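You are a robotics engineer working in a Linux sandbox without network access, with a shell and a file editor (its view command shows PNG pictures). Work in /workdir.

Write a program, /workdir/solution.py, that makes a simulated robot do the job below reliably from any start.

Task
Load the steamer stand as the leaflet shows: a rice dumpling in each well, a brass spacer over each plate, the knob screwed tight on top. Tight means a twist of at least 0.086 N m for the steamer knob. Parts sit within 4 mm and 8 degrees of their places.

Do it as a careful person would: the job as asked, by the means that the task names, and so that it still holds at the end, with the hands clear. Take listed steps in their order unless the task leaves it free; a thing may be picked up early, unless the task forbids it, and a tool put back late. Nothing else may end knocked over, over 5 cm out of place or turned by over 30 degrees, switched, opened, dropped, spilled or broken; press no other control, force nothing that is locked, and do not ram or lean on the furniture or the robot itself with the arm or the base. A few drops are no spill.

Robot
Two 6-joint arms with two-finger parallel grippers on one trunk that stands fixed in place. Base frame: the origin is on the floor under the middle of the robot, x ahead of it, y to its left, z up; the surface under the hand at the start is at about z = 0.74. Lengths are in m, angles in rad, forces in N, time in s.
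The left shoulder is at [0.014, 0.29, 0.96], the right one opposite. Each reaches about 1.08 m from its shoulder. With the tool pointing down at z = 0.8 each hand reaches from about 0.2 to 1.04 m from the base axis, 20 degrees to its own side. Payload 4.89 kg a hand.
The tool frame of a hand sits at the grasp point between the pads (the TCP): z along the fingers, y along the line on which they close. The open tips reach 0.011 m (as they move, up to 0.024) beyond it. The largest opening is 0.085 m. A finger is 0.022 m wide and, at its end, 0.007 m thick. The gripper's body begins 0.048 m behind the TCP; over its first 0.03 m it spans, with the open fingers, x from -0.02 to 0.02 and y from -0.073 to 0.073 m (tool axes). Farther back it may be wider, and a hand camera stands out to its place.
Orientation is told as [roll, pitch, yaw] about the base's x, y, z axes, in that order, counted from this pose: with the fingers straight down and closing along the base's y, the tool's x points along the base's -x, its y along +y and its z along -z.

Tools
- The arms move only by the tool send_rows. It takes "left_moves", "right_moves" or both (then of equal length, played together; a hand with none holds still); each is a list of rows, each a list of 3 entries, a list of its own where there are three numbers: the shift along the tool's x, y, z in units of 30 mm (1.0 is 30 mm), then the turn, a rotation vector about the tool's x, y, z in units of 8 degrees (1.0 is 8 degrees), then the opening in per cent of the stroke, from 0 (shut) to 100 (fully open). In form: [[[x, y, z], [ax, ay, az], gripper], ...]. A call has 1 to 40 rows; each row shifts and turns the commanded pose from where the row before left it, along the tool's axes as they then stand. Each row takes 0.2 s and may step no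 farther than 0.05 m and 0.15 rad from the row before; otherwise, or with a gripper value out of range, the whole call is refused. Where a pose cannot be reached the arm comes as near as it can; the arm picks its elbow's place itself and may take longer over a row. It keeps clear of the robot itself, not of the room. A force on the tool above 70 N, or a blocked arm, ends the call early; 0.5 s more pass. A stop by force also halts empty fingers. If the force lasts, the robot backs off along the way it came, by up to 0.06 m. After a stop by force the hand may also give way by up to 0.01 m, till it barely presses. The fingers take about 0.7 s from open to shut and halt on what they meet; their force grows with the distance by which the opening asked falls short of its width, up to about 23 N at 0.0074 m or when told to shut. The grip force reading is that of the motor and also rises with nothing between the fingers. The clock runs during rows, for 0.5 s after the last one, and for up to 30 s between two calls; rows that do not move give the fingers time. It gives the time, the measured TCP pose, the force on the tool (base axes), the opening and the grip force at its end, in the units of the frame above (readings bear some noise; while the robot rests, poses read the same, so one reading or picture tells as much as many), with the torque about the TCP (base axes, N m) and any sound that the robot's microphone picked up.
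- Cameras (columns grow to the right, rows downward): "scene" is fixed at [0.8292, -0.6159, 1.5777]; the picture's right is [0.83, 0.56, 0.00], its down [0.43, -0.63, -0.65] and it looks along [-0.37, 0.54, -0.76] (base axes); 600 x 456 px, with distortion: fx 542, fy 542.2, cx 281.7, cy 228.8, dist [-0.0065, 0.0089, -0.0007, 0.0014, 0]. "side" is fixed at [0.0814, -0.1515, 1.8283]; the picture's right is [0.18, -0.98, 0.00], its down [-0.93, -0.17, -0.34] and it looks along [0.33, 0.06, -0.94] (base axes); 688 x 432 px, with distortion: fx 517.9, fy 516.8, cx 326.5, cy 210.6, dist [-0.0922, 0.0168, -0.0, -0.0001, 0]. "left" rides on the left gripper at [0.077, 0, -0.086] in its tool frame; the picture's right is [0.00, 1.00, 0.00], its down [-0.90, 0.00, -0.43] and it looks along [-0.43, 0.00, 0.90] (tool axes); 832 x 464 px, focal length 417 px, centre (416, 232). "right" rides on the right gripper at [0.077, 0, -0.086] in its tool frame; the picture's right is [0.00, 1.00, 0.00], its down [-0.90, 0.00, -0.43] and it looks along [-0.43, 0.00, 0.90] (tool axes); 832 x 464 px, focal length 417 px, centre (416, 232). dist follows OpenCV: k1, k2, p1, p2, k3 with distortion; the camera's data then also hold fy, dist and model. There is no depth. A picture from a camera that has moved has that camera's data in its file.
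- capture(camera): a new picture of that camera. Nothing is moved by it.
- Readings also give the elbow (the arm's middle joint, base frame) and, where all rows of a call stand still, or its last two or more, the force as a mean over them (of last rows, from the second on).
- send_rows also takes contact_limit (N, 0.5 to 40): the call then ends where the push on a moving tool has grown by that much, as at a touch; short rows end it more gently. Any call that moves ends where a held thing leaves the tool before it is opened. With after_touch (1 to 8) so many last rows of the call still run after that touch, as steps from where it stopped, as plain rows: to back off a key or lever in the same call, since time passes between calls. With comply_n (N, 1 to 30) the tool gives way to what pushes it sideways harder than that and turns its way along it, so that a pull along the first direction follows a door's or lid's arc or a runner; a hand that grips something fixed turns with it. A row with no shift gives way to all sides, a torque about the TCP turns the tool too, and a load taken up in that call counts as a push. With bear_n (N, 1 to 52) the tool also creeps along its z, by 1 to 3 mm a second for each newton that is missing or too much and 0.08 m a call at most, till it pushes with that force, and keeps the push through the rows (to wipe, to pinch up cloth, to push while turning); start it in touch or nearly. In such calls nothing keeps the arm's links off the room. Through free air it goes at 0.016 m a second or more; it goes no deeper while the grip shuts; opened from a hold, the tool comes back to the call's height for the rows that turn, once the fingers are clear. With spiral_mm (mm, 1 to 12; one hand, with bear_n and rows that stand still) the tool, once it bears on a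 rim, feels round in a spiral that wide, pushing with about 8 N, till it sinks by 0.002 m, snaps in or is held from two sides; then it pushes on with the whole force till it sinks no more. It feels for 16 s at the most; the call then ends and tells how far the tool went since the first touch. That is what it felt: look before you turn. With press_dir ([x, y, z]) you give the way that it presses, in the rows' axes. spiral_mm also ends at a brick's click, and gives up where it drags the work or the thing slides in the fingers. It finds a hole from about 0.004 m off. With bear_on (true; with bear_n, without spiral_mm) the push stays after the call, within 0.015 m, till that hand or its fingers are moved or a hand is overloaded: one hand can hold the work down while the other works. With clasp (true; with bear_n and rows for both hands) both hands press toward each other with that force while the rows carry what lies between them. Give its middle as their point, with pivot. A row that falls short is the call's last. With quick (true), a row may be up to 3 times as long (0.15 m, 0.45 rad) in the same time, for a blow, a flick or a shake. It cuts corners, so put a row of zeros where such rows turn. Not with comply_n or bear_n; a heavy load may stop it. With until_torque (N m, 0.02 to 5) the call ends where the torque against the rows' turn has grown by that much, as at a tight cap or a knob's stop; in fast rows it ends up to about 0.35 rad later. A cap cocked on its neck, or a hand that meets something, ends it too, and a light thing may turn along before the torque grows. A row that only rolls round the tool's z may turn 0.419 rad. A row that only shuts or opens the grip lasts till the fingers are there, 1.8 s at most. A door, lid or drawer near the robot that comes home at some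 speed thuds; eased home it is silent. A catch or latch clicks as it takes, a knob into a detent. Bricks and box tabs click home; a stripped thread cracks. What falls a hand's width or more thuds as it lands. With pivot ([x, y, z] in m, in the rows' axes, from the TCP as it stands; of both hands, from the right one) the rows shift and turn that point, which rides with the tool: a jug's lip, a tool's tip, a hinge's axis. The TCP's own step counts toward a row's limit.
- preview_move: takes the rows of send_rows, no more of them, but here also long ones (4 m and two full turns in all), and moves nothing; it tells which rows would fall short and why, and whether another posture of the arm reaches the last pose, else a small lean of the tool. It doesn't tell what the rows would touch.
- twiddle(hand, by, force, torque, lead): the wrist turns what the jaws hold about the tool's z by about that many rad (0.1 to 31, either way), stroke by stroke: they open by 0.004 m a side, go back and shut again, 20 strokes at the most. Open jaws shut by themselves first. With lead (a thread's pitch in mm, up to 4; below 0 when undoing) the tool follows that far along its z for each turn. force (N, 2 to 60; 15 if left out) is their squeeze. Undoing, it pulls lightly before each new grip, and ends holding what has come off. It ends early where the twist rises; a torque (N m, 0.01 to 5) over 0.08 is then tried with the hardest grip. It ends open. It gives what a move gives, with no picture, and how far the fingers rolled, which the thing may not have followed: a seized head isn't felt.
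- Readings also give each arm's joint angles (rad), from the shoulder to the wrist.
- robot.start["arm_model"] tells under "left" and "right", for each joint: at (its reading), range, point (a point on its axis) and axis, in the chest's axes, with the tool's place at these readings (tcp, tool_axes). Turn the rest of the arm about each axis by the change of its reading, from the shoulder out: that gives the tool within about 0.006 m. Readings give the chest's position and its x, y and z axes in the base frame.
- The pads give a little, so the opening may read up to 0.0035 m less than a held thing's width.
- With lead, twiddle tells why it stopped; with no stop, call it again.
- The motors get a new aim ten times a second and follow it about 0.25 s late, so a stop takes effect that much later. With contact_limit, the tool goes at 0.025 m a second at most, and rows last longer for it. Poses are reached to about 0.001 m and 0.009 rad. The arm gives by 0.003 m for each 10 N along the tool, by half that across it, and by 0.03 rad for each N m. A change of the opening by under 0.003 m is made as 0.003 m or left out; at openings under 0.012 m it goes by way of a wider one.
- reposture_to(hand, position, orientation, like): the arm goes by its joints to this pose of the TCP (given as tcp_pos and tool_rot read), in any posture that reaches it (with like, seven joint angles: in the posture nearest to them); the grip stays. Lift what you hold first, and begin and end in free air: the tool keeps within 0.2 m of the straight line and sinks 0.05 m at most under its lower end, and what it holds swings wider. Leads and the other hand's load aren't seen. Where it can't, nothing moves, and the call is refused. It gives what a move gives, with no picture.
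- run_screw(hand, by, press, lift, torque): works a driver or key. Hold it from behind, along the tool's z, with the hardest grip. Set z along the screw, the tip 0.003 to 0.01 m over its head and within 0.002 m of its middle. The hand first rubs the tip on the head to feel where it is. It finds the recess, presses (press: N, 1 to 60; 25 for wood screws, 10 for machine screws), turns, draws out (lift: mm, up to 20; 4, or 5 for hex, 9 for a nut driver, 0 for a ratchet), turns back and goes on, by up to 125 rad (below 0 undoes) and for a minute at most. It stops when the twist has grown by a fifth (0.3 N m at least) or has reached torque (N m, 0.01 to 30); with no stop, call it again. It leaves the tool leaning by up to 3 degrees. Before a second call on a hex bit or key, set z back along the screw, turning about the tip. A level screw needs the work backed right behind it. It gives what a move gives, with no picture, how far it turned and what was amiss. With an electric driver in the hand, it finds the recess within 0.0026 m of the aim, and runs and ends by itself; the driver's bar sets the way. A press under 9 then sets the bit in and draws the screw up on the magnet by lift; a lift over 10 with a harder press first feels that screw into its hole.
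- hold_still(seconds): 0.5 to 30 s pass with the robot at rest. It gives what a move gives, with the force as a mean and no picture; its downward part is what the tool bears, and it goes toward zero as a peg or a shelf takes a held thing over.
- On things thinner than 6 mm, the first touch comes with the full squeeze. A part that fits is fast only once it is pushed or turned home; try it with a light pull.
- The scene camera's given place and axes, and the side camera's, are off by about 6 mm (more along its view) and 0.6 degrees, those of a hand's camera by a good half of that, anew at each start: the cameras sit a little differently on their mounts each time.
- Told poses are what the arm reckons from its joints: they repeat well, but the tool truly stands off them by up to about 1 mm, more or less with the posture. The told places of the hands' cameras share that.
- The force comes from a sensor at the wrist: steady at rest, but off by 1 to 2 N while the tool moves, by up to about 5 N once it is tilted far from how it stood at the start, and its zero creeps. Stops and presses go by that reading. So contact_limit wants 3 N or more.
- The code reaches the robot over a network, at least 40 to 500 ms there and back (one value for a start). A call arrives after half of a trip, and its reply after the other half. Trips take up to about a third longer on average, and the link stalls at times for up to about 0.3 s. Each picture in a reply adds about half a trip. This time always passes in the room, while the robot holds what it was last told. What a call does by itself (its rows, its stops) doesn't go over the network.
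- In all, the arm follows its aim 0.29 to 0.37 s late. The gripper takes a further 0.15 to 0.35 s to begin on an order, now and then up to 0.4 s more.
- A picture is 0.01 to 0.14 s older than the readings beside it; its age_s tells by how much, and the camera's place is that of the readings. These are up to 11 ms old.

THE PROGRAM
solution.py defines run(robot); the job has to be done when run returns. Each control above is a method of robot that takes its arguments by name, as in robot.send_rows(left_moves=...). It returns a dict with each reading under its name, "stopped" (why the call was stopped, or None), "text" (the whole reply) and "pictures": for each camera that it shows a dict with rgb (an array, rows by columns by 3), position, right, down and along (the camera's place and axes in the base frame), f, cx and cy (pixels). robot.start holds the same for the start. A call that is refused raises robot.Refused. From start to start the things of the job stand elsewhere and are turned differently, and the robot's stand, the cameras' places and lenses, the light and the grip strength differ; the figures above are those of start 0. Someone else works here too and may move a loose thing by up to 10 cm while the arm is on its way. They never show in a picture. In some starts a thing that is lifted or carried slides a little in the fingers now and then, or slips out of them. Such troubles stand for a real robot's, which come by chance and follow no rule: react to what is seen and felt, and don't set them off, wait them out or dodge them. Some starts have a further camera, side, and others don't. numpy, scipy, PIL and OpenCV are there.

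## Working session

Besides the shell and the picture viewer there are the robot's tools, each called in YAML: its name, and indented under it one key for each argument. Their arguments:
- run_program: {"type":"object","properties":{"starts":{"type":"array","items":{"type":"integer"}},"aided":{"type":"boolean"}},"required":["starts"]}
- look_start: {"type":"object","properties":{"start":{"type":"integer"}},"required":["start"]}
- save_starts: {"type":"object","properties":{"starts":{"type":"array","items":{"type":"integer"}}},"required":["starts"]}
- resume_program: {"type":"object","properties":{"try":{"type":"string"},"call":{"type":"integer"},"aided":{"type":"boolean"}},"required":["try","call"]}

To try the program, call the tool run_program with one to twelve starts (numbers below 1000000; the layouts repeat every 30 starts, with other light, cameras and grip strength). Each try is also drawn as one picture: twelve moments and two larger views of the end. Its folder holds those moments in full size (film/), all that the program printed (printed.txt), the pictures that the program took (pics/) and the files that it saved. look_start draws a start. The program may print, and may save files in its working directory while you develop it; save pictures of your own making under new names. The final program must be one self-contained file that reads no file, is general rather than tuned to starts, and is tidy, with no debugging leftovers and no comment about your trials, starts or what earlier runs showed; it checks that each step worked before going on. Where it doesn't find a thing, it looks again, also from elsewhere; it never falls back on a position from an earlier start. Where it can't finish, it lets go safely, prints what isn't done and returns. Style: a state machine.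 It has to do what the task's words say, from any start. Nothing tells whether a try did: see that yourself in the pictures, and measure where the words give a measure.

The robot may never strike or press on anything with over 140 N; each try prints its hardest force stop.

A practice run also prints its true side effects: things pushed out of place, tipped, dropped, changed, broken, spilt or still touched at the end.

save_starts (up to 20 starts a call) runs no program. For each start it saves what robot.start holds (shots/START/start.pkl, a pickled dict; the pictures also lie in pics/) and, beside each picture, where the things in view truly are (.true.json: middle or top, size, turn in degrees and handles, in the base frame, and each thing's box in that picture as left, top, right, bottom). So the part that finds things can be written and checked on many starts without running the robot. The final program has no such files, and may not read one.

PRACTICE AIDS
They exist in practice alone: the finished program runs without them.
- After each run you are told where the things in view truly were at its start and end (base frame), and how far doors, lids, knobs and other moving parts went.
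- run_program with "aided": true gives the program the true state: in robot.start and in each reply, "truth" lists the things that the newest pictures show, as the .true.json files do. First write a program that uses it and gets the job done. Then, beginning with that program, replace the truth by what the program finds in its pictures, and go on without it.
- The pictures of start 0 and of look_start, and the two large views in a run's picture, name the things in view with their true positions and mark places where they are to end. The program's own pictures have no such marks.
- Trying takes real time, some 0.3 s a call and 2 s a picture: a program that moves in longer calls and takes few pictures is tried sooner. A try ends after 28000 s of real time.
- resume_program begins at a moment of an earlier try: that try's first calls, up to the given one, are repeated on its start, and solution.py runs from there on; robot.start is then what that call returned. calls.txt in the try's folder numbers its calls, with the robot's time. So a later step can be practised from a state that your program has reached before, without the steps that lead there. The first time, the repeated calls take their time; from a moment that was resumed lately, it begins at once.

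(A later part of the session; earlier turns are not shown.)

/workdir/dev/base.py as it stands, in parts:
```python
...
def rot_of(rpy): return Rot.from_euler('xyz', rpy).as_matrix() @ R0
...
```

View /workdir/view/a.png

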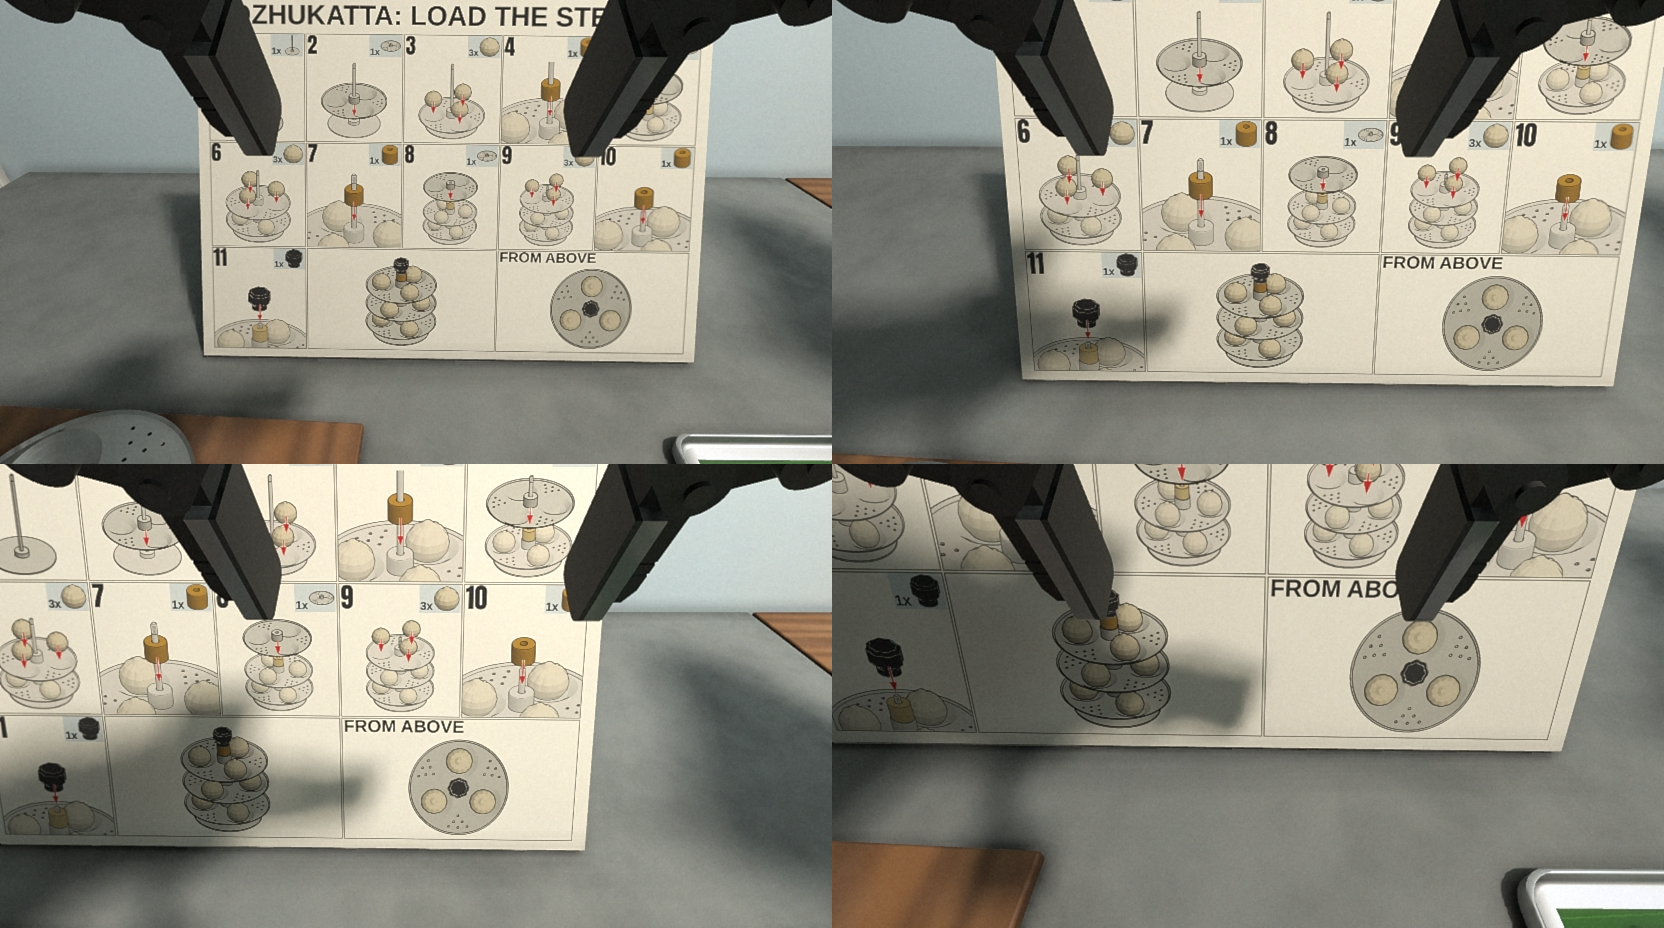

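View /workdir/view/b.png

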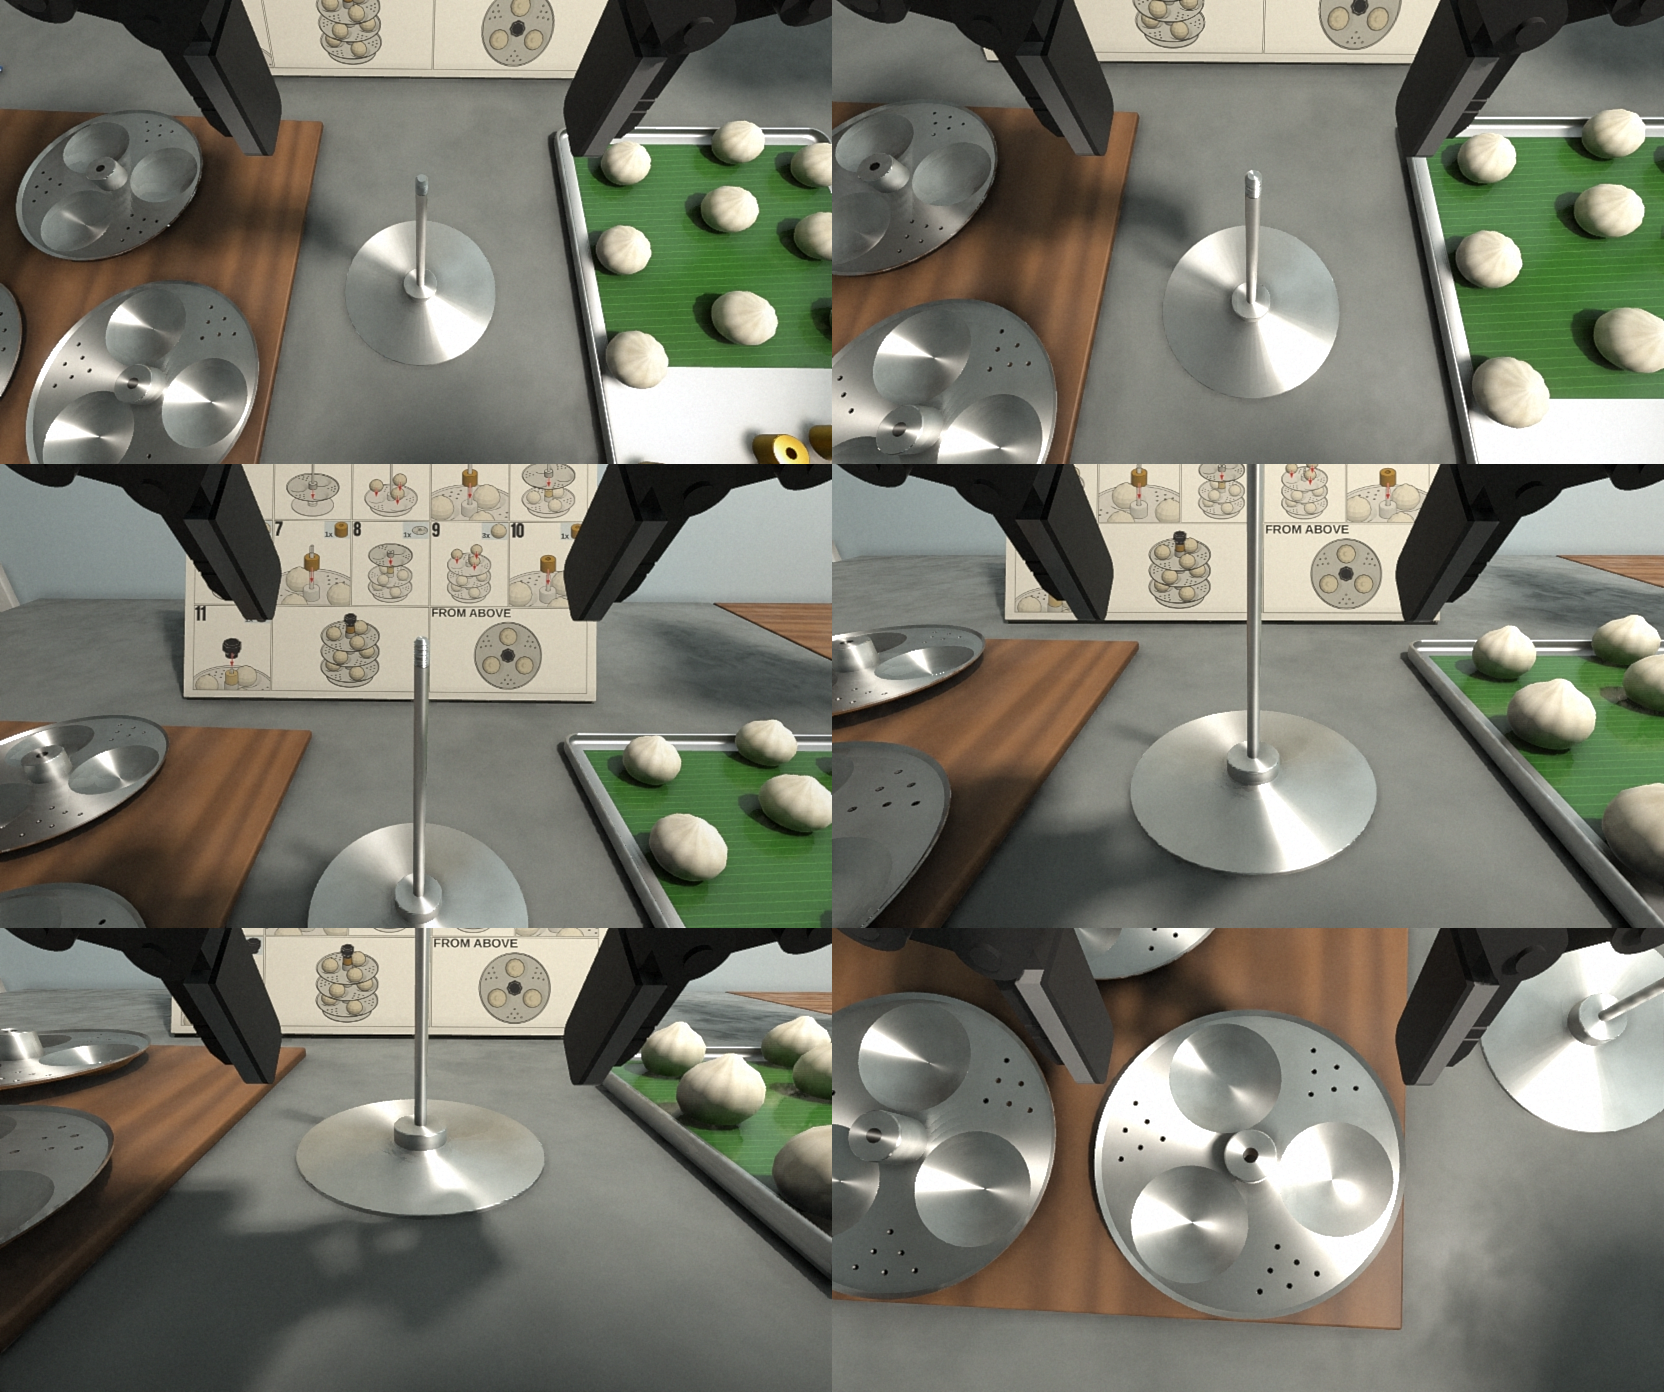

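View /workdir/view/c.png

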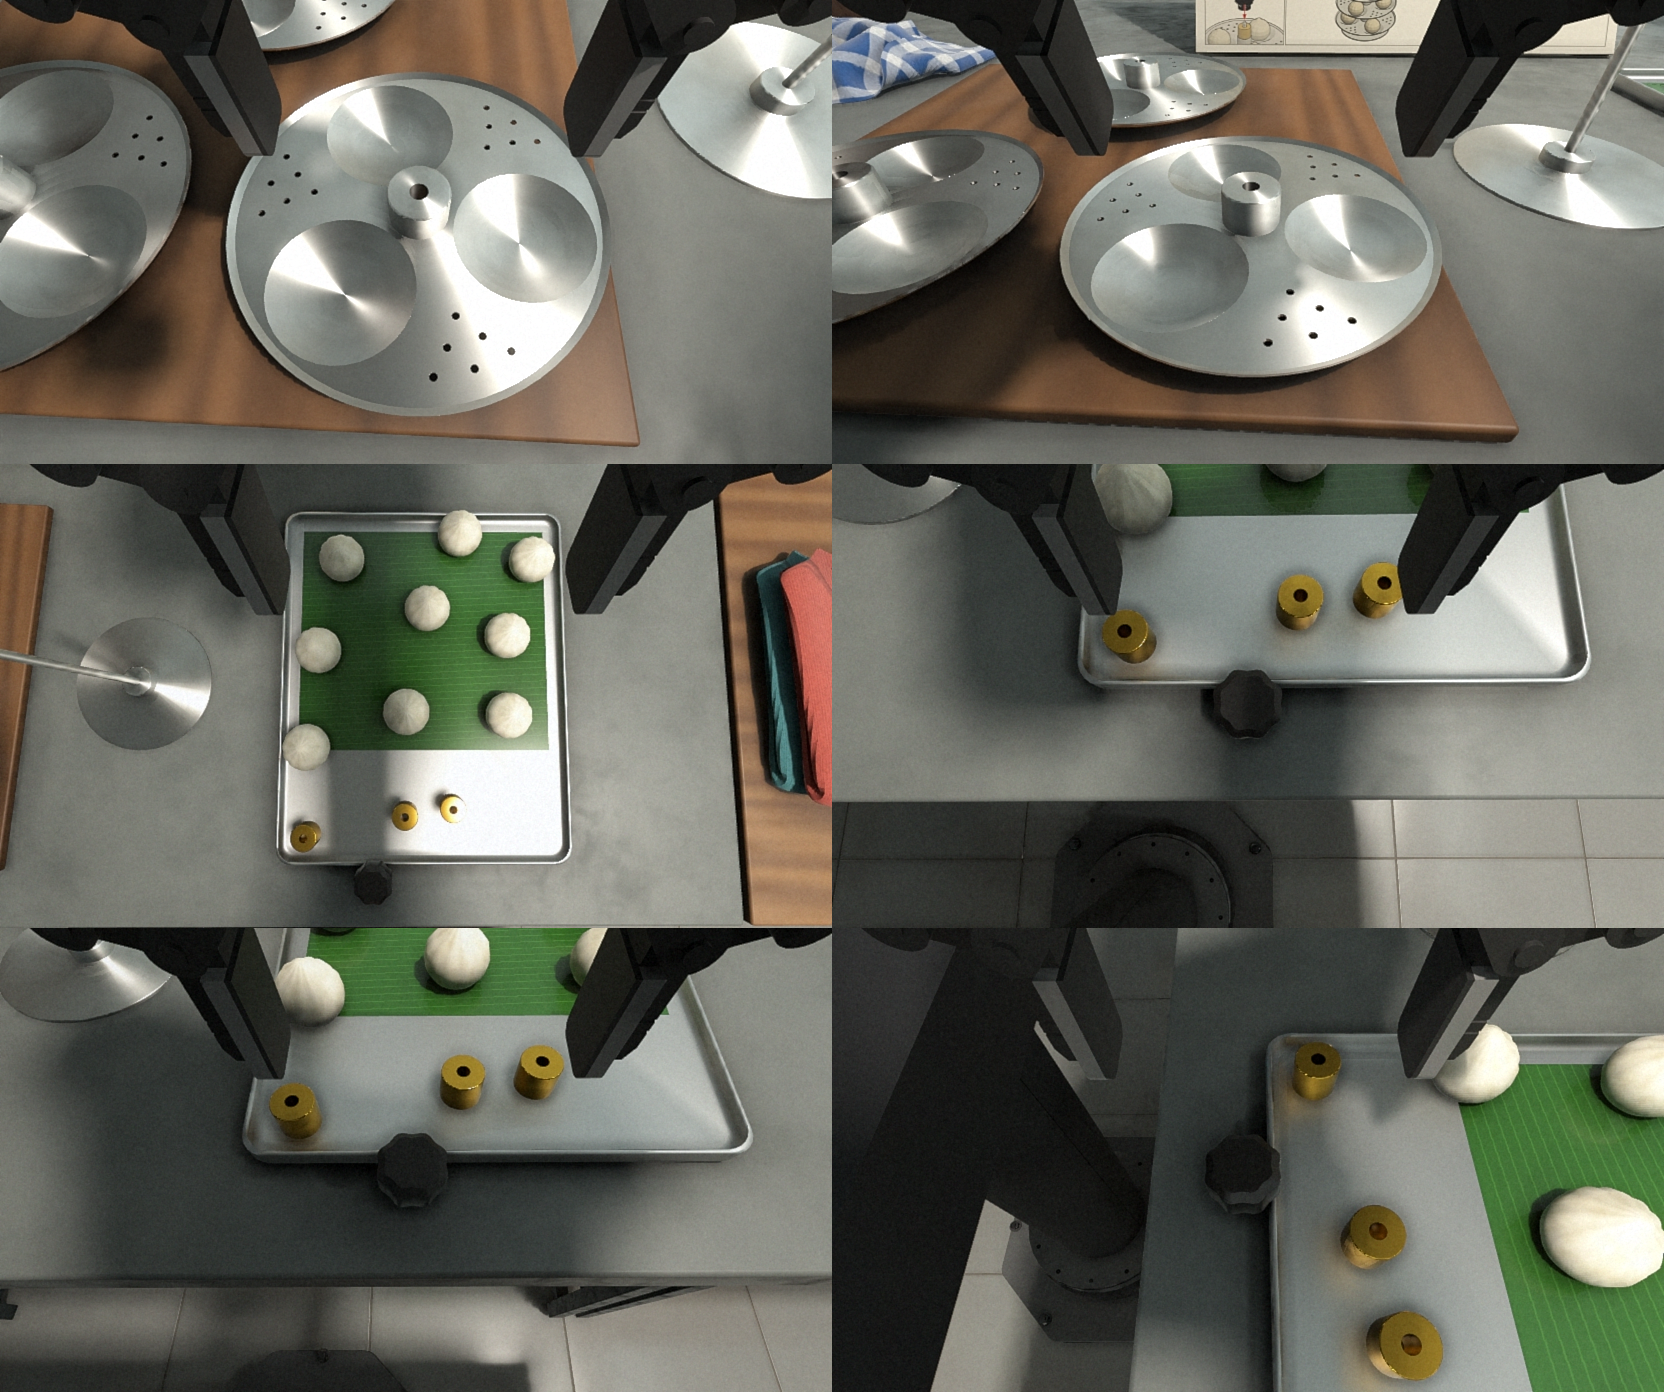

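View /workdir/view/d.png

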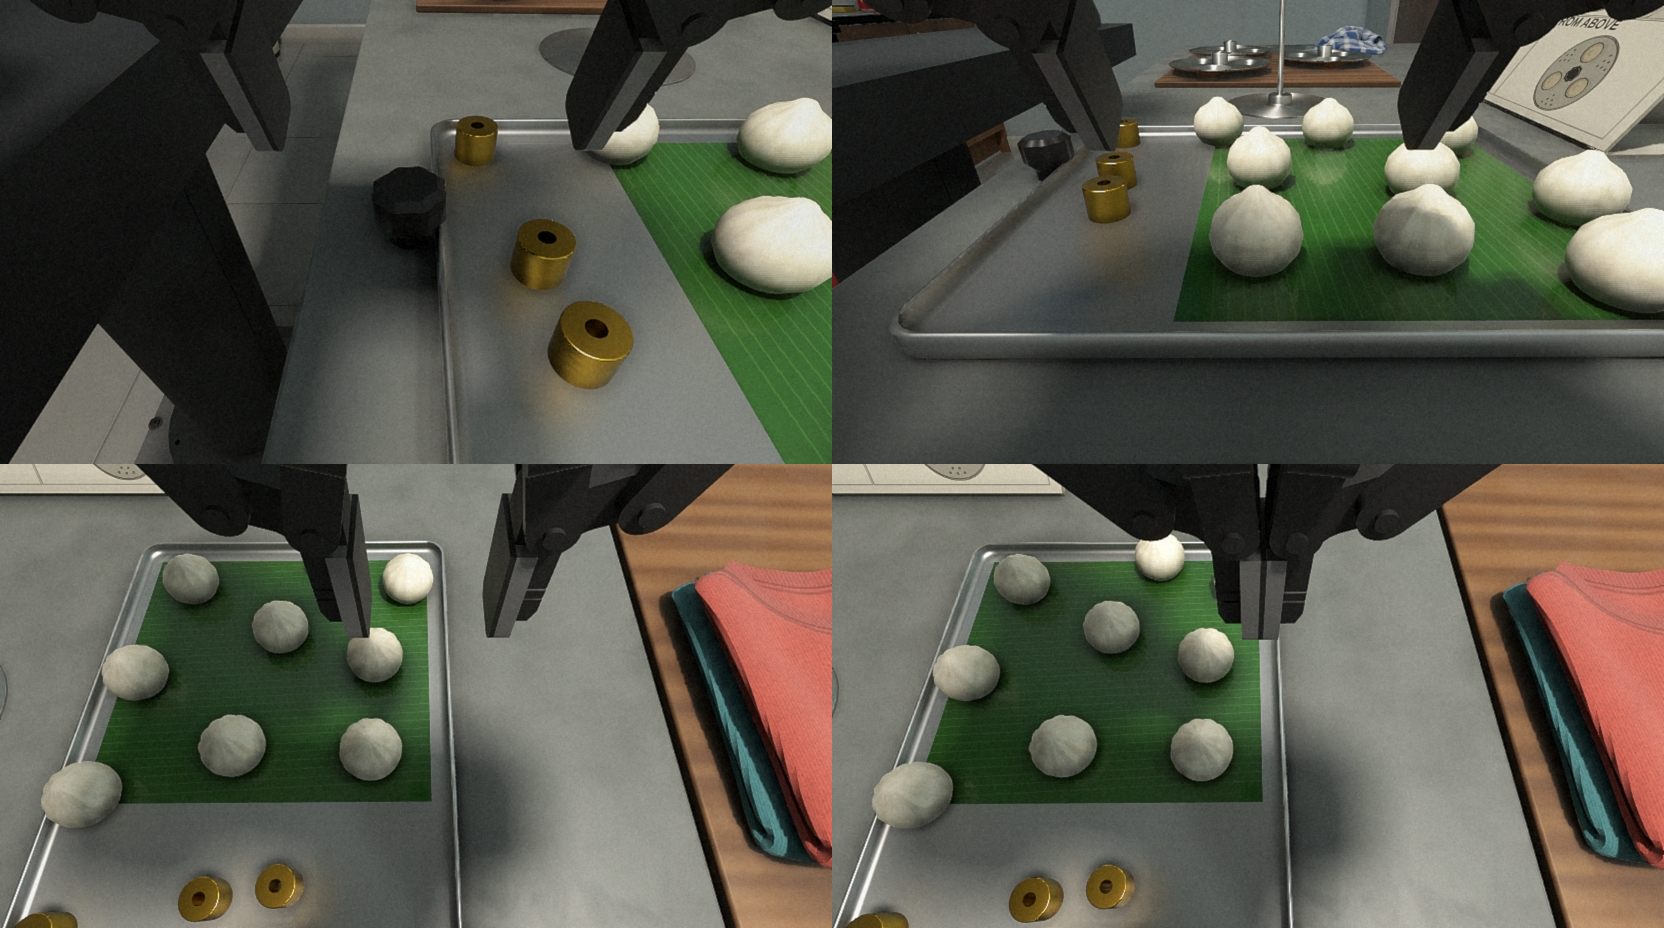

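```bash
cd /workdir; python3 - <<'E'
import pickle, cv2, numpy as np
L=pickle.load(open('runs/003_start0/log.pkl','rb'))
D={t:p for t,c,r,p in L}
def cr(n,x0,y0,x1,y1,s):
    im=D[n]['rgb'][::-1,::-1,::-1][y0:y1,x0:x1]
    return cv2.resize(im,None,fx=s,fy=s,interpolation=cv2.INTER_CUBIC)
a=cr('leaf1',170,0,790,380,2.4)
cv2.imwrite('view/a.png',a)
E
```

```text
(no output)
```

View /workdir/view/a.png

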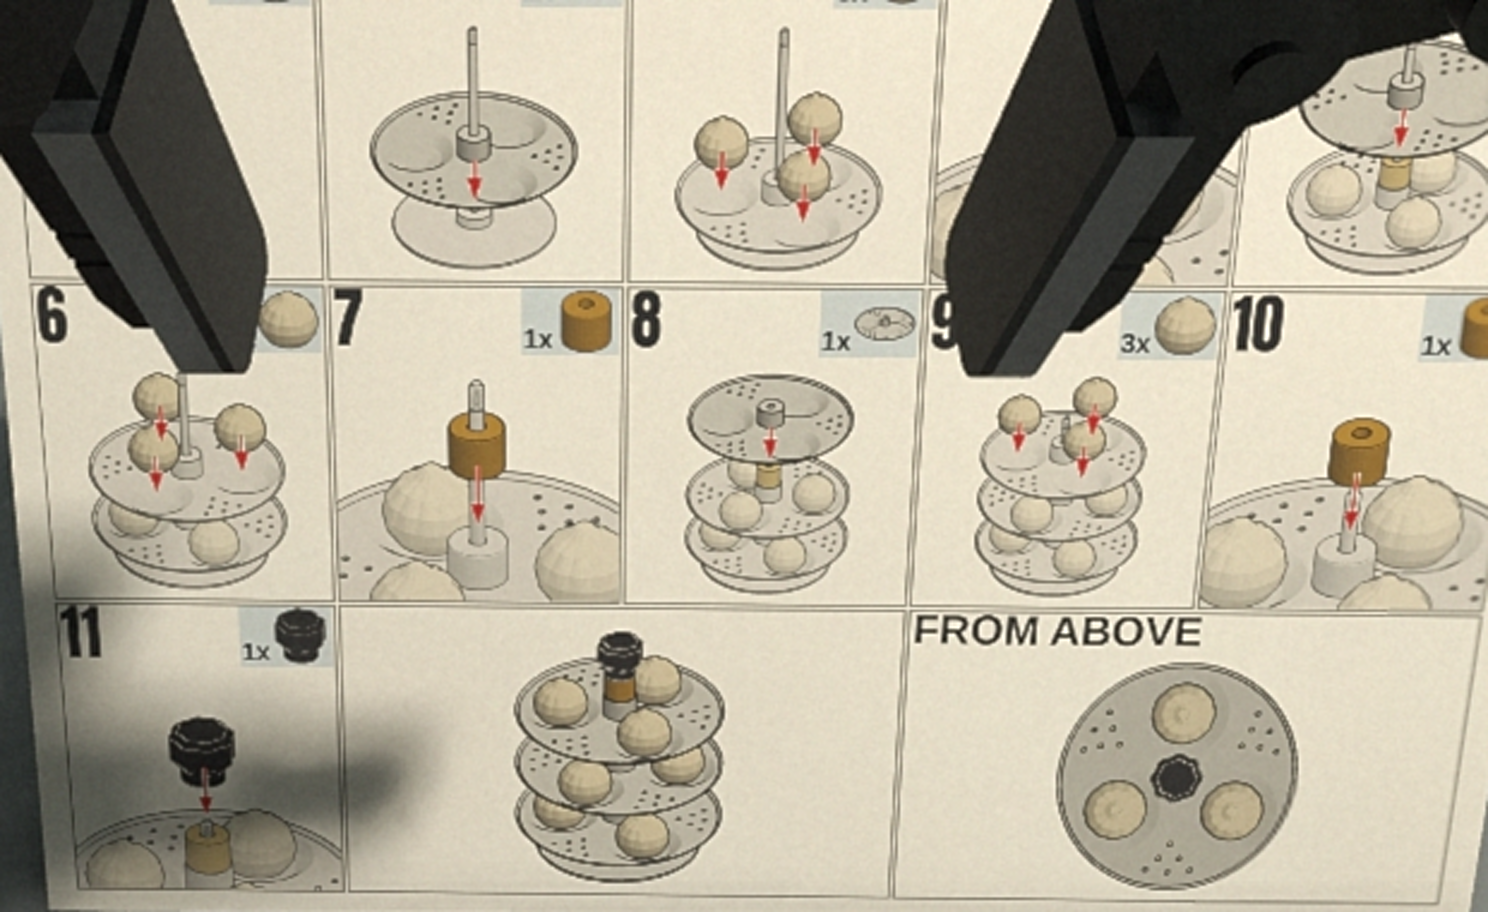

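```bash
cd /workdir; python3 - <<'E'
import pickle, numpy as np, sys
sys.path.insert(0,'dev')
from base import *
np.set_printoptions(precision=4,suppress=True,linewidth=160)
L=pickle.load(open('runs/003_start0/log.pkl','rb'))
print(L[0][2].keys())
def rel(r,c,p):
    R=rot_of(r[c+'_tool_rot']); t=np.array(r[c+'_tcp_pos'])
    C=np.stack([p['right'],p['down'],p['along']],1)
    Cn=np.array([[0,1,0],[-0.903,0,-0.429],[-0.429,0,0.903]]).T
    return R.T@(p['position']-t)*1000, Rot.from_matrix(Cn.T@R.T@C).as_rotvec()*1000
for i in range(8):
    s=pickle.load(open(f'shots/{i}/start.pkl','rb'))
    print(i,[rel(s,c,s['pictures'][c]) for c in ('left','right')], s['pictures']['left']['f'],s['pictures']['left']['cx'],s['pictures']['left']['rgb'].shape,s['pictures']['right']['f'], 'dist' in s['pictures']['left'])
fs=set()
for i in range(30):
    s=pickle.load(open(f'shots/{i}/start.pkl','rb'))
    for c in ('left','right'):
        p=s['pictures'][c]; fs.add((p['f'],p['cx'],p['cy'],p['rgb'].shape,'dist' in p))
print(fs)
E
python3 -c "import mujoco" ; python3 -c "import torch"; python3 -c "import sklearn";  python3 -c "import matplotlib"; pip list 2>/dev/null | head -30
```

```text
dict_keys(['stopped', 'text', 'taken', 'truth'])
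0 [(array([ 76.1741,   0.052 , -86.9478]), array([-1.3321, -2.4671,  1.2348])), (array([ 77.9,   0.2, -86.7]), array([-0.6752, -1.7966, -0.1938]))] 417.0 416.0 (464, 832, 3) 417.0 False
1 [(array([ 77.5871,   0.3   , -87.0225]), array([-0.4242,  1.6394,  1.1138])), (array([ 76.3384,  -0.7797, -86.7311]), array([-1.2989, -0.4312,  1.5573]))] 417.0 416.0 (464, 832, 3) 417.0 False
2 [(array([ 77.5,  -0.2, -86.8]), array([-1.0794, -0.0849, -1.2255])), (array([ 75.6268,  -0.1   , -86.6514]), array([-0.0639, -0.1207, -0.4   ]))] 417.0 416.0 (464, 832, 3) 417.0 False
3 [(array([ 76.3004,  -0.1474, -86.9   ]), array([-1.5255, -1.6468,  1.1558])), (array([ 77.4,   0.6, -86.6]), array([-1.3029, -0.9807,  0.6014]))] 417.0 416.0 (464, 832, 3) 417.0 False
4 [(array([ 77.1,  -0.7, -86.9]), array([-0.3184,  1.4328, -0.5608])), (array([ 76. ,   0.5, -86.3]), array([-1.2127,  1.8429, -1.836 ]))] 417.0 416.0 (464, 832, 3) 417.0 False
5 [(array([ 77. ,   0.7, -87. ]), array([-2.8247, -0.1609, -1.6038])), (array([ 76.6,  -0.9, -86.5]), array([-2.6012,  0.9027, -1.7366]))] 417.0 416.0 (464, 832, 3) 417.0 False
6 [(array([ 76. ,  -0.3, -87.2]), array([-2.6012, -1.0182, -0.3909])), (array([ 77.3,   0.5, -86.4]), array([-2.5542, -0.4111, -0.9878]))] 417.0 416.0 (464, 832, 3) 417.0 False
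7 [(array([ 76.7266,   0.3   , -86.7536]), array([-1.5387, -1.6142, -0.9996])), (array([ 77.2274,  -0.9   , -86.3546]), array([-1.7623, -1.3309, -1.0968]))] 417.0 416.0 (464, 832, 3) 417.0 False
{(417.0, 416.0, 232.0, (464, 832, 3), False)}Traceback (most recent call last):
  File "<string>", line 1, in <module>
    import torch
ModuleNotFoundError: No module named 'torch'
Traceback (most recent call last):
  File "<string>", line 1, in <module>
    import sklearn
ModuleNotFoundError: No module named 'sklearn'
Traceback (most recent call last):
  File "<string>", line 1, in <module>
    import matplotlib
ModuleNotFoundError: No module named 'matplotlib'
```

```bash
cd /workdir; python3 - <<'E'
import pickle, numpy as np, sys, re
sys.path.insert(0,'dev')
from base import *
np.set_printoptions(precision=2,suppress=True,linewidth=160)
L=pickle.load(open('runs/003_start0/log.pkl','rb'))
D={t:p for t,c,r,p in L}
lines=[l for l in open('runs/003_start0/printed.txt') if re.match(r'(a|b|c|d|w[\d.]+) t=',l)]
P=[(eval(re.search(r' p=(\[.*?\])',l).group(1)),eval(re.search(r'rot=(\[.*?\])',l).group(1))) for l in lines]
names=['leaf0','leaf1','leaf2','leaf3',None,'stand0','stand1','stand2','stand3','stand4','plate0','plate1','plate2','tray0','tray1','tray2','tray3','tray4','tray5','w60','w40','w37','w34','w22','w0']
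Cn=np.array([[0,1,0],[-0.903,0,-0.429],[-0.429,0,0.903]]).T
for n,(t,rp) in zip(names,P):
    if n is None: continue
    p=D[n]; R=rot_of(rp); C=np.stack([p['right'],p['down'],p['along']],1)
    print(n, R.T@(p['position']-np.array(t))*1000, Rot.from_matrix(Cn.T@R.T@C).as_rotvec()*1000, p['age_s'])
E
```

```text
leaf0 [ 75.57   0.26 -86.41] [-1.49 -2.06 -1.26] 0.114
leaf1 [ 75.67   0.19 -86.22] [-1.84 -0.39 -0.8 ] 0.115
leaf2 [ 75.72   0.15 -86.59] [-0.98 -1.54 -1.2 ] 0.118
leaf3 [ 75.99  -0.23 -86.75] [-1.07 -1.24 -0.12] 0.108
stand0 [ 75.7    0.01 -87.2 ] [-0.56 -1.56  0.73] 0.117
stand1 [ 76.47   0.12 -86.75] [-1.2  -3.45  1.45] 0.091
stand2 [ 75.58  -0.47 -86.72] [-0.68 -0.11 -0.94] 0.103
stand3 [ 75.46   0.17 -86.47] [-1.84 -1.66 -0.57] 0.119
stand4 [ 75.38  -0.02 -86.74] [ 1.1  -1.61 -1.51] 0.11
plate0 [ 76.92  -0.35 -87.06] [-2.11 -0.58  1.6 ] 0.091
plate1 [ 75.53   0.05 -87.15] [-0.44 -1.69  0.65] 0.115
plate2 [ 75.65   0.18 -86.75] [ 0.65 -1.52 -0.14] 0.093
tray0 [ 77.64   0.02 -86.15] [-0.33 -0.05  0.82] 0.096
tray1 [ 78.1    0.35 -86.22] [-1.73 -1.54  1.26] 0.118
tray2 [ 78.1    0.32 -86.9 ] [-2.83 -3.25 -1.77] 0.095
tray3 [ 76.57   1.   -86.65] [0.46 0.44 2.38] 0.097
tray4 [ 75.93   1.27 -86.49] [0.4  0.14 2.05] 0.11
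tray5 [ 76.22   1.22 -86.13] [ 0.93 -1.95  1.41] 0.099
w60 [ 77.87   0.57 -86.49] [-1.32 -3.01  0.78] 0.113
w40 [ 77.87   0.57 -86.49] [-1.32 -3.01  0.78] 0.103
w37 [ 77.87   0.57 -86.49] [-1.32 -3.06  0.78] 0.109
w34 [ 77.87   0.57 -86.49] [-1.32 -3.06  0.78] 0.112
w22 [ 77.87   0.57 -86.49] [-1.32 -3.06  0.78] 0.092
w0 [ 77.77   0.37 -86.59] [-1.36 -2.97  0.8 ] 0.118
```

```bash
cd /workdir; cat > dev/ba0.py <<'E'
import pickle, numpy as np, sys, re, itertools
sys.path.insert(0,'dev')
from base import *
from scipy.optimize import least_squares
np.set_printoptions(precision=2,suppress=True,linewidth=160)
L=pickle.load(open('runs/003_start0/log.pkl','rb'))
D={t:p for t,c,r,p in L}
lines=[l for l in open('runs/003_start0/printed.txt') if re.match(r'(a|b|c|d|w[\d.]+) t=',l)]
P=[(eval(re.search(r' p=(\[.*?\])',l).group(1)),eval(re.search(r'rot=(\[.*?\])',l).group(1))) for l in lines]
names=['leaf0','leaf1','leaf2','leaf3',None,'stand0','stand1','stand2','stand3','stand4','plate0','plate1','plate2']
Cn=np.array([[0,1,0],[-0.903,0,-0.429],[-0.429,0,0.903]]).T
Cn=Rot.from_matrix(Cn).as_matrix()
V={}
for n,(t,rp) in zip(names,P):
    if n is None: continue
    p=D[n]; R=rot_of(rp); C=Rot.from_matrix(np.stack([p['right'],p['down'],p['along']],1)).as_matrix()
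    V[n]=dict(cam=(p['position'],C),tcp=(np.array(t)+R@np.array([0.0765,0,-0.0866]),R@Cn),g=cv2.cvtColor(p['rgb'],cv2.COLOR_RGB2GRAY))
sift=cv2.SIFT_create(contrastThreshold=0.02)
for v in V.values(): v['k'],v['d']=sift.detectAndCompute(v['g'],None)
M=[]
def rays(uv): return np.c_[(uv-[416,232])/417,np.ones(len(uv))]
def epi(a,b,ra,rb):
    (pa,Ca),(pb,Cb)=a,b
    A=ra@Ca.T; B=rb@Cb.T; t=(pb-pa)/np.linalg.norm(pb-pa)
    na=np.cross(t,A); nb=np.cross(t,B)
    return 417*(na*B).sum(1)/np.sqrt((na**2).sum(1)+(nb**2).sum(1))
for a,b in itertools.combinations(V,2):
    m=cv2.BFMatcher().knnMatch(V[a]['d'],V[b]['d'],k=2)
    m=[x for x,y in m if x.distance<0.6*y.distance]
    if len(m)<10: continue
    ua=np.array([V[a]['k'][x.queryIdx].pt for x in m]); ub=np.array([V[b]['k'][x.trainIdx].pt for x in m])
    ok=(np.linalg.norm(ua-ub,axis=1)>5)&(abs(epi(V[a]['cam'],V[b]['cam'],rays(ua),rays(ub)))<6)
    if ok.sum()>10: M.append((a,b,ua[ok],ub[ok]))
print([(a,b,len(u)) for a,b,u,_ in M])
for mode in ('cam','tcp'):
    def res(x,split=False):
        o=[]
        dR=Rot.from_rotvec(x[3:6]/1000).as_matrix()
        f=lambda n:(V[n][mode][0]+V[n][mode][1]@x[:3]/1000,V[n][mode][1]@dR)
        for a,b,ua,ub in M: o.append(epi(f(a),f(b),rays(ua),rays(ub)))
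        return o if split else np.concatenate(o+[x[:3]/3*0.3,x[3:]/6*0.3])
    r=least_squares(res,np.zeros(6),loss='cauchy',f_scale=0.4)
    print(mode,r.x,np.median(abs(r.fun)),np.array([np.median(o) for o in res(r.x,True)]))
E
python3 dev/ba0.py
```

```text
[('leaf0', 'leaf1', 146), ('leaf0', 'leaf2', 108), ('leaf0', 'leaf3', 46), ('leaf0', 'stand0', 17), ('leaf0', 'stand1', 18), ('leaf0', 'stand2', 140), ('leaf0', 'stand3', 71), ('leaf0', 'stand4', 43), ('leaf0', 'plate2', 21), ('leaf1', 'leaf2', 196), ('leaf1', 'leaf3', 84), ('leaf1', 'stand0', 21), ('leaf1', 'stand1', 13), ('leaf1', 'stand2', 90), ('leaf1', 'stand3', 61), ('leaf1', 'stand4', 40), ('leaf2', 'leaf3', 87), ('leaf2', 'stand0', 19), ('leaf2', 'stand2', 88), ('leaf2', 'stand3', 56), ('leaf2', 'stand4', 26), ('leaf2', 'plate2', 14), ('leaf3', 'stand0', 12), ('leaf3', 'stand1', 11), ('leaf3', 'stand2', 26), ('leaf3', 'stand3', 20), ('leaf3', 'stand4', 11), ('stand0', 'stand1', 89), ('stand0', 'stand2', 15), ('stand0', 'stand3', 15), ('stand0', 'stand4', 13), ('stand1', 'stand2', 11), ('stand1', 'plate2', 11), ('stand2', 'stand3', 102), ('stand2', 'stand4', 57), ('stand2', 'plate2', 21), ('stand3', 'stand4', 93)]
cam [20.82 -1.16 -2.79 -4.94  3.93 -3.29] 0.16224124653509595 [-0.01  0.03  0.01  0.03  0.09  0.11 -0.07 -0.1   0.21 -0.03 -0.01  0.17  0.31  0.09 -0.06 -0.11  0.03  0.    0.09 -0.16 -0.07  0.28 -0.03  0.09  0.04 -0.11
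 -0.15  0.1  -0.05 -0.28 -0.26 -1.75  0.01 -0.23 -0.18  0.21  0.03]
tcp [-20.9   -3.    -1.78  -7.96   3.36  -3.01] 0.21313063111633151 [-0.24  0.02  0.02 -0.   -0.12  0.34 -0.02  0.33  0.15  0.23 -0.09 -0.06 -0.28  0.01 -0.44 -0.1  -0.14 -0.07 -0.05 -0.07 -0.05 -0.1  -0.06 -0.34  0.16 -0.04
  0.02 -0.09  0.14 -0.05 -0.06 -1.27  0.42 -0.24 -0.11 -0.09  0.02]
```

```bash
cd /workdir; cat > dev/meas.py <<'E'
import pickle, numpy as np, sys
sys.path.insert(0,'dev')
from base import *
from scipy.optimize import least_squares
from scipy.ndimage import map_coordinates, gaussian_filter
np.set_printoptions(precision=4,suppress=True,linewidth=160)
L=pickle.load(open('runs/003_start0/log.pkl','rb'))
D={t:p for t,c,r,p in L}
X=np.array([0,-1.16,-2.79,-4.94,3.93,-3.29])/1000
def cam(n):
    p=D[n]; C=Rot.from_matrix(np.stack([p['right'],p['down'],p['along']],1)).as_matrix()
    x=X if not n.startswith('tray') else X*0
    return p['position']+C@x[:3], C@Rot.from_rotvec(x[3:]).as_matrix()
def proj(n,P):
    p,C=cam(n); q=(P-p)@C; return q[...,:2]/q[...,2:]*417+[415.5,231.5]
def circ(c,n=90,a0=0,a1=360):
    a=np.radians(np.linspace(a0,a1,n,endpoint=False)); return np.c_[c[0]+c[3]*np.cos(a),c[1]+c[3]*np.sin(a),np.full(n,c[2])]
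def fit(names,c,win=(8,4,2,2),fix=()):
    c=np.array(c,float)
    for w in win:
        obs=[]
        for n in names:
            g=gaussian_filter(D[n]['rgb'].astype(float),(0.7,0.7,0))
            u=proj(n,circ(c)); t=np.roll(u,-1,0)-np.roll(u,1,0); nr=np.c_[t[:,1],-t[:,0]]; nr/=np.linalg.norm(nr,axis=1)[:,None]
            s=np.arange(-w,w+.01,.25); S=u[:,None]+s[None,:,None]*nr[:,None]
            pr=np.stack([map_coordinates(g[...,k],[S[...,1],S[...,0]],order=1) for k in range(3)],-1)
            gr=np.linalg.norm(np.gradient(pr,axis=1),axis=2); k=gr.argmax(1); ok=(gr.max(1)>1.2)&(u[:,0]>5)&(u[:,0]<826)&(u[:,1]>5)&(u[:,1]<458)
            obs.append((n,u+s[k][:,None]*nr,nr,ok))
        c0=c.copy()
        r=least_squares(lambda x:np.concatenate([((proj(n,circ(x))-e)*nr).sum(1)[ok] for n,e,nr,ok in obs]+[(x-c0)[list(fix)]*1e6]),c,loss='cauchy',f_scale=.5,x_scale=.001); c=r.x
    return c,np.median(abs(r.fun))
if __name__=='__main__':
    PV=['plate0','plate1','plate2']
    out={}
    out['rim']=fit(PV,[0.372,0.209,0.764,0.075])
    cx,cy=out['rim'][0][:2]
    out['hub']=fit(PV,[cx,cy,0.776,0.012],(4,2,2))
    out['hole']=fit(PV,[cx,cy,0.776,0.0033],(4,2,2))
    for k in range(3):
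        a=np.radians(17+120*k)
        out[f'w{k}']=fit(PV,[cx+0.0435*np.cos(a),cy+0.0435*np.sin(a),0.760,0.027],(6,3,2,2))
    SV=['stand0','stand1','stand3','stand4']
    out['base']=fit(SV,[0.45,0.025,0.743,0.06])
    sx,sy=out['base'][0][:2]
    out['boss']=fit(SV,[sx,sy,0.752,0.012],(4,2,2))
    for k,(c,e) in out.items(): print(k,c,e, np.hypot(c[0]-cx,c[1]-cy), np.degrees(np.arctan2(c[1]-cy,c[0]-cx)))
    ims=[]
    for n,box in (('plate1',(210,40,620,400)),('plate2',(210,40,620,400))):
        S=2; im=cv2.resize(D[n]['rgb'][:,:,::-1].copy(),None,fx=S,fy=S,interpolation=cv2.INTER_CUBIC)
        for k,(c,e) in out.items():
            for u in proj(n,circ(c,40)): cv2.circle(im,tuple(np.round((u+.5)*S-.5).astype(int).tolist()),1,(0,0,255),-1)
        ims.append(im[box[1]*S:box[3]*S,box[0]*S:box[2]*S][::-1,::-1])
    cv2.imwrite('view/a.png',np.hstack(ims))
    ims=[cv2.resize(D[n]['rgb'][::-1,::-1,::-1][y:y+90,370:470],None,fx=5,fy=5,interpolation=cv2.INTER_CUBIC) for n,y in (('stand1',150),('stand2',155),('stand3',260))]
    cv2.imwrite('view/b.png',np.hstack(ims))
E
python3 dev/meas.py
```

```text
rim [0.3735 0.208  0.7633 0.0751] 0.4056947742754745 0.0 0.0
hub [0.3735 0.2078 0.7772 0.0118] 0.27879971470917586 0.00027064017115030264 -88.91677953932309
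hole [0.3736 0.208  0.7774 0.0034] 0.27581006261933294 5.960425064954141e-05 4.162262234577242
w0 [0.4141 0.2207 0.7612 0.0279] 0.4878871630608933 0.04251742748846475 17.27876377794971
w1 [0.3423 0.2369 0.7612 0.028 ] 0.4785166254652907 0.04249296339904756 137.17708133190976
w2 [0.3644 0.1665 0.7612 0.028 ] 0.25519200982890006 0.04254804896932127 -102.3924706041863
base [0.4502 0.0235 0.7434 0.0596] 0.2596100768447252 0.1998766032360825 -67.42627944722412
boss [0.4504 0.0234 0.7532 0.0127] 0.48405604050793427 0.20001380643450786 -67.38805770059653
```

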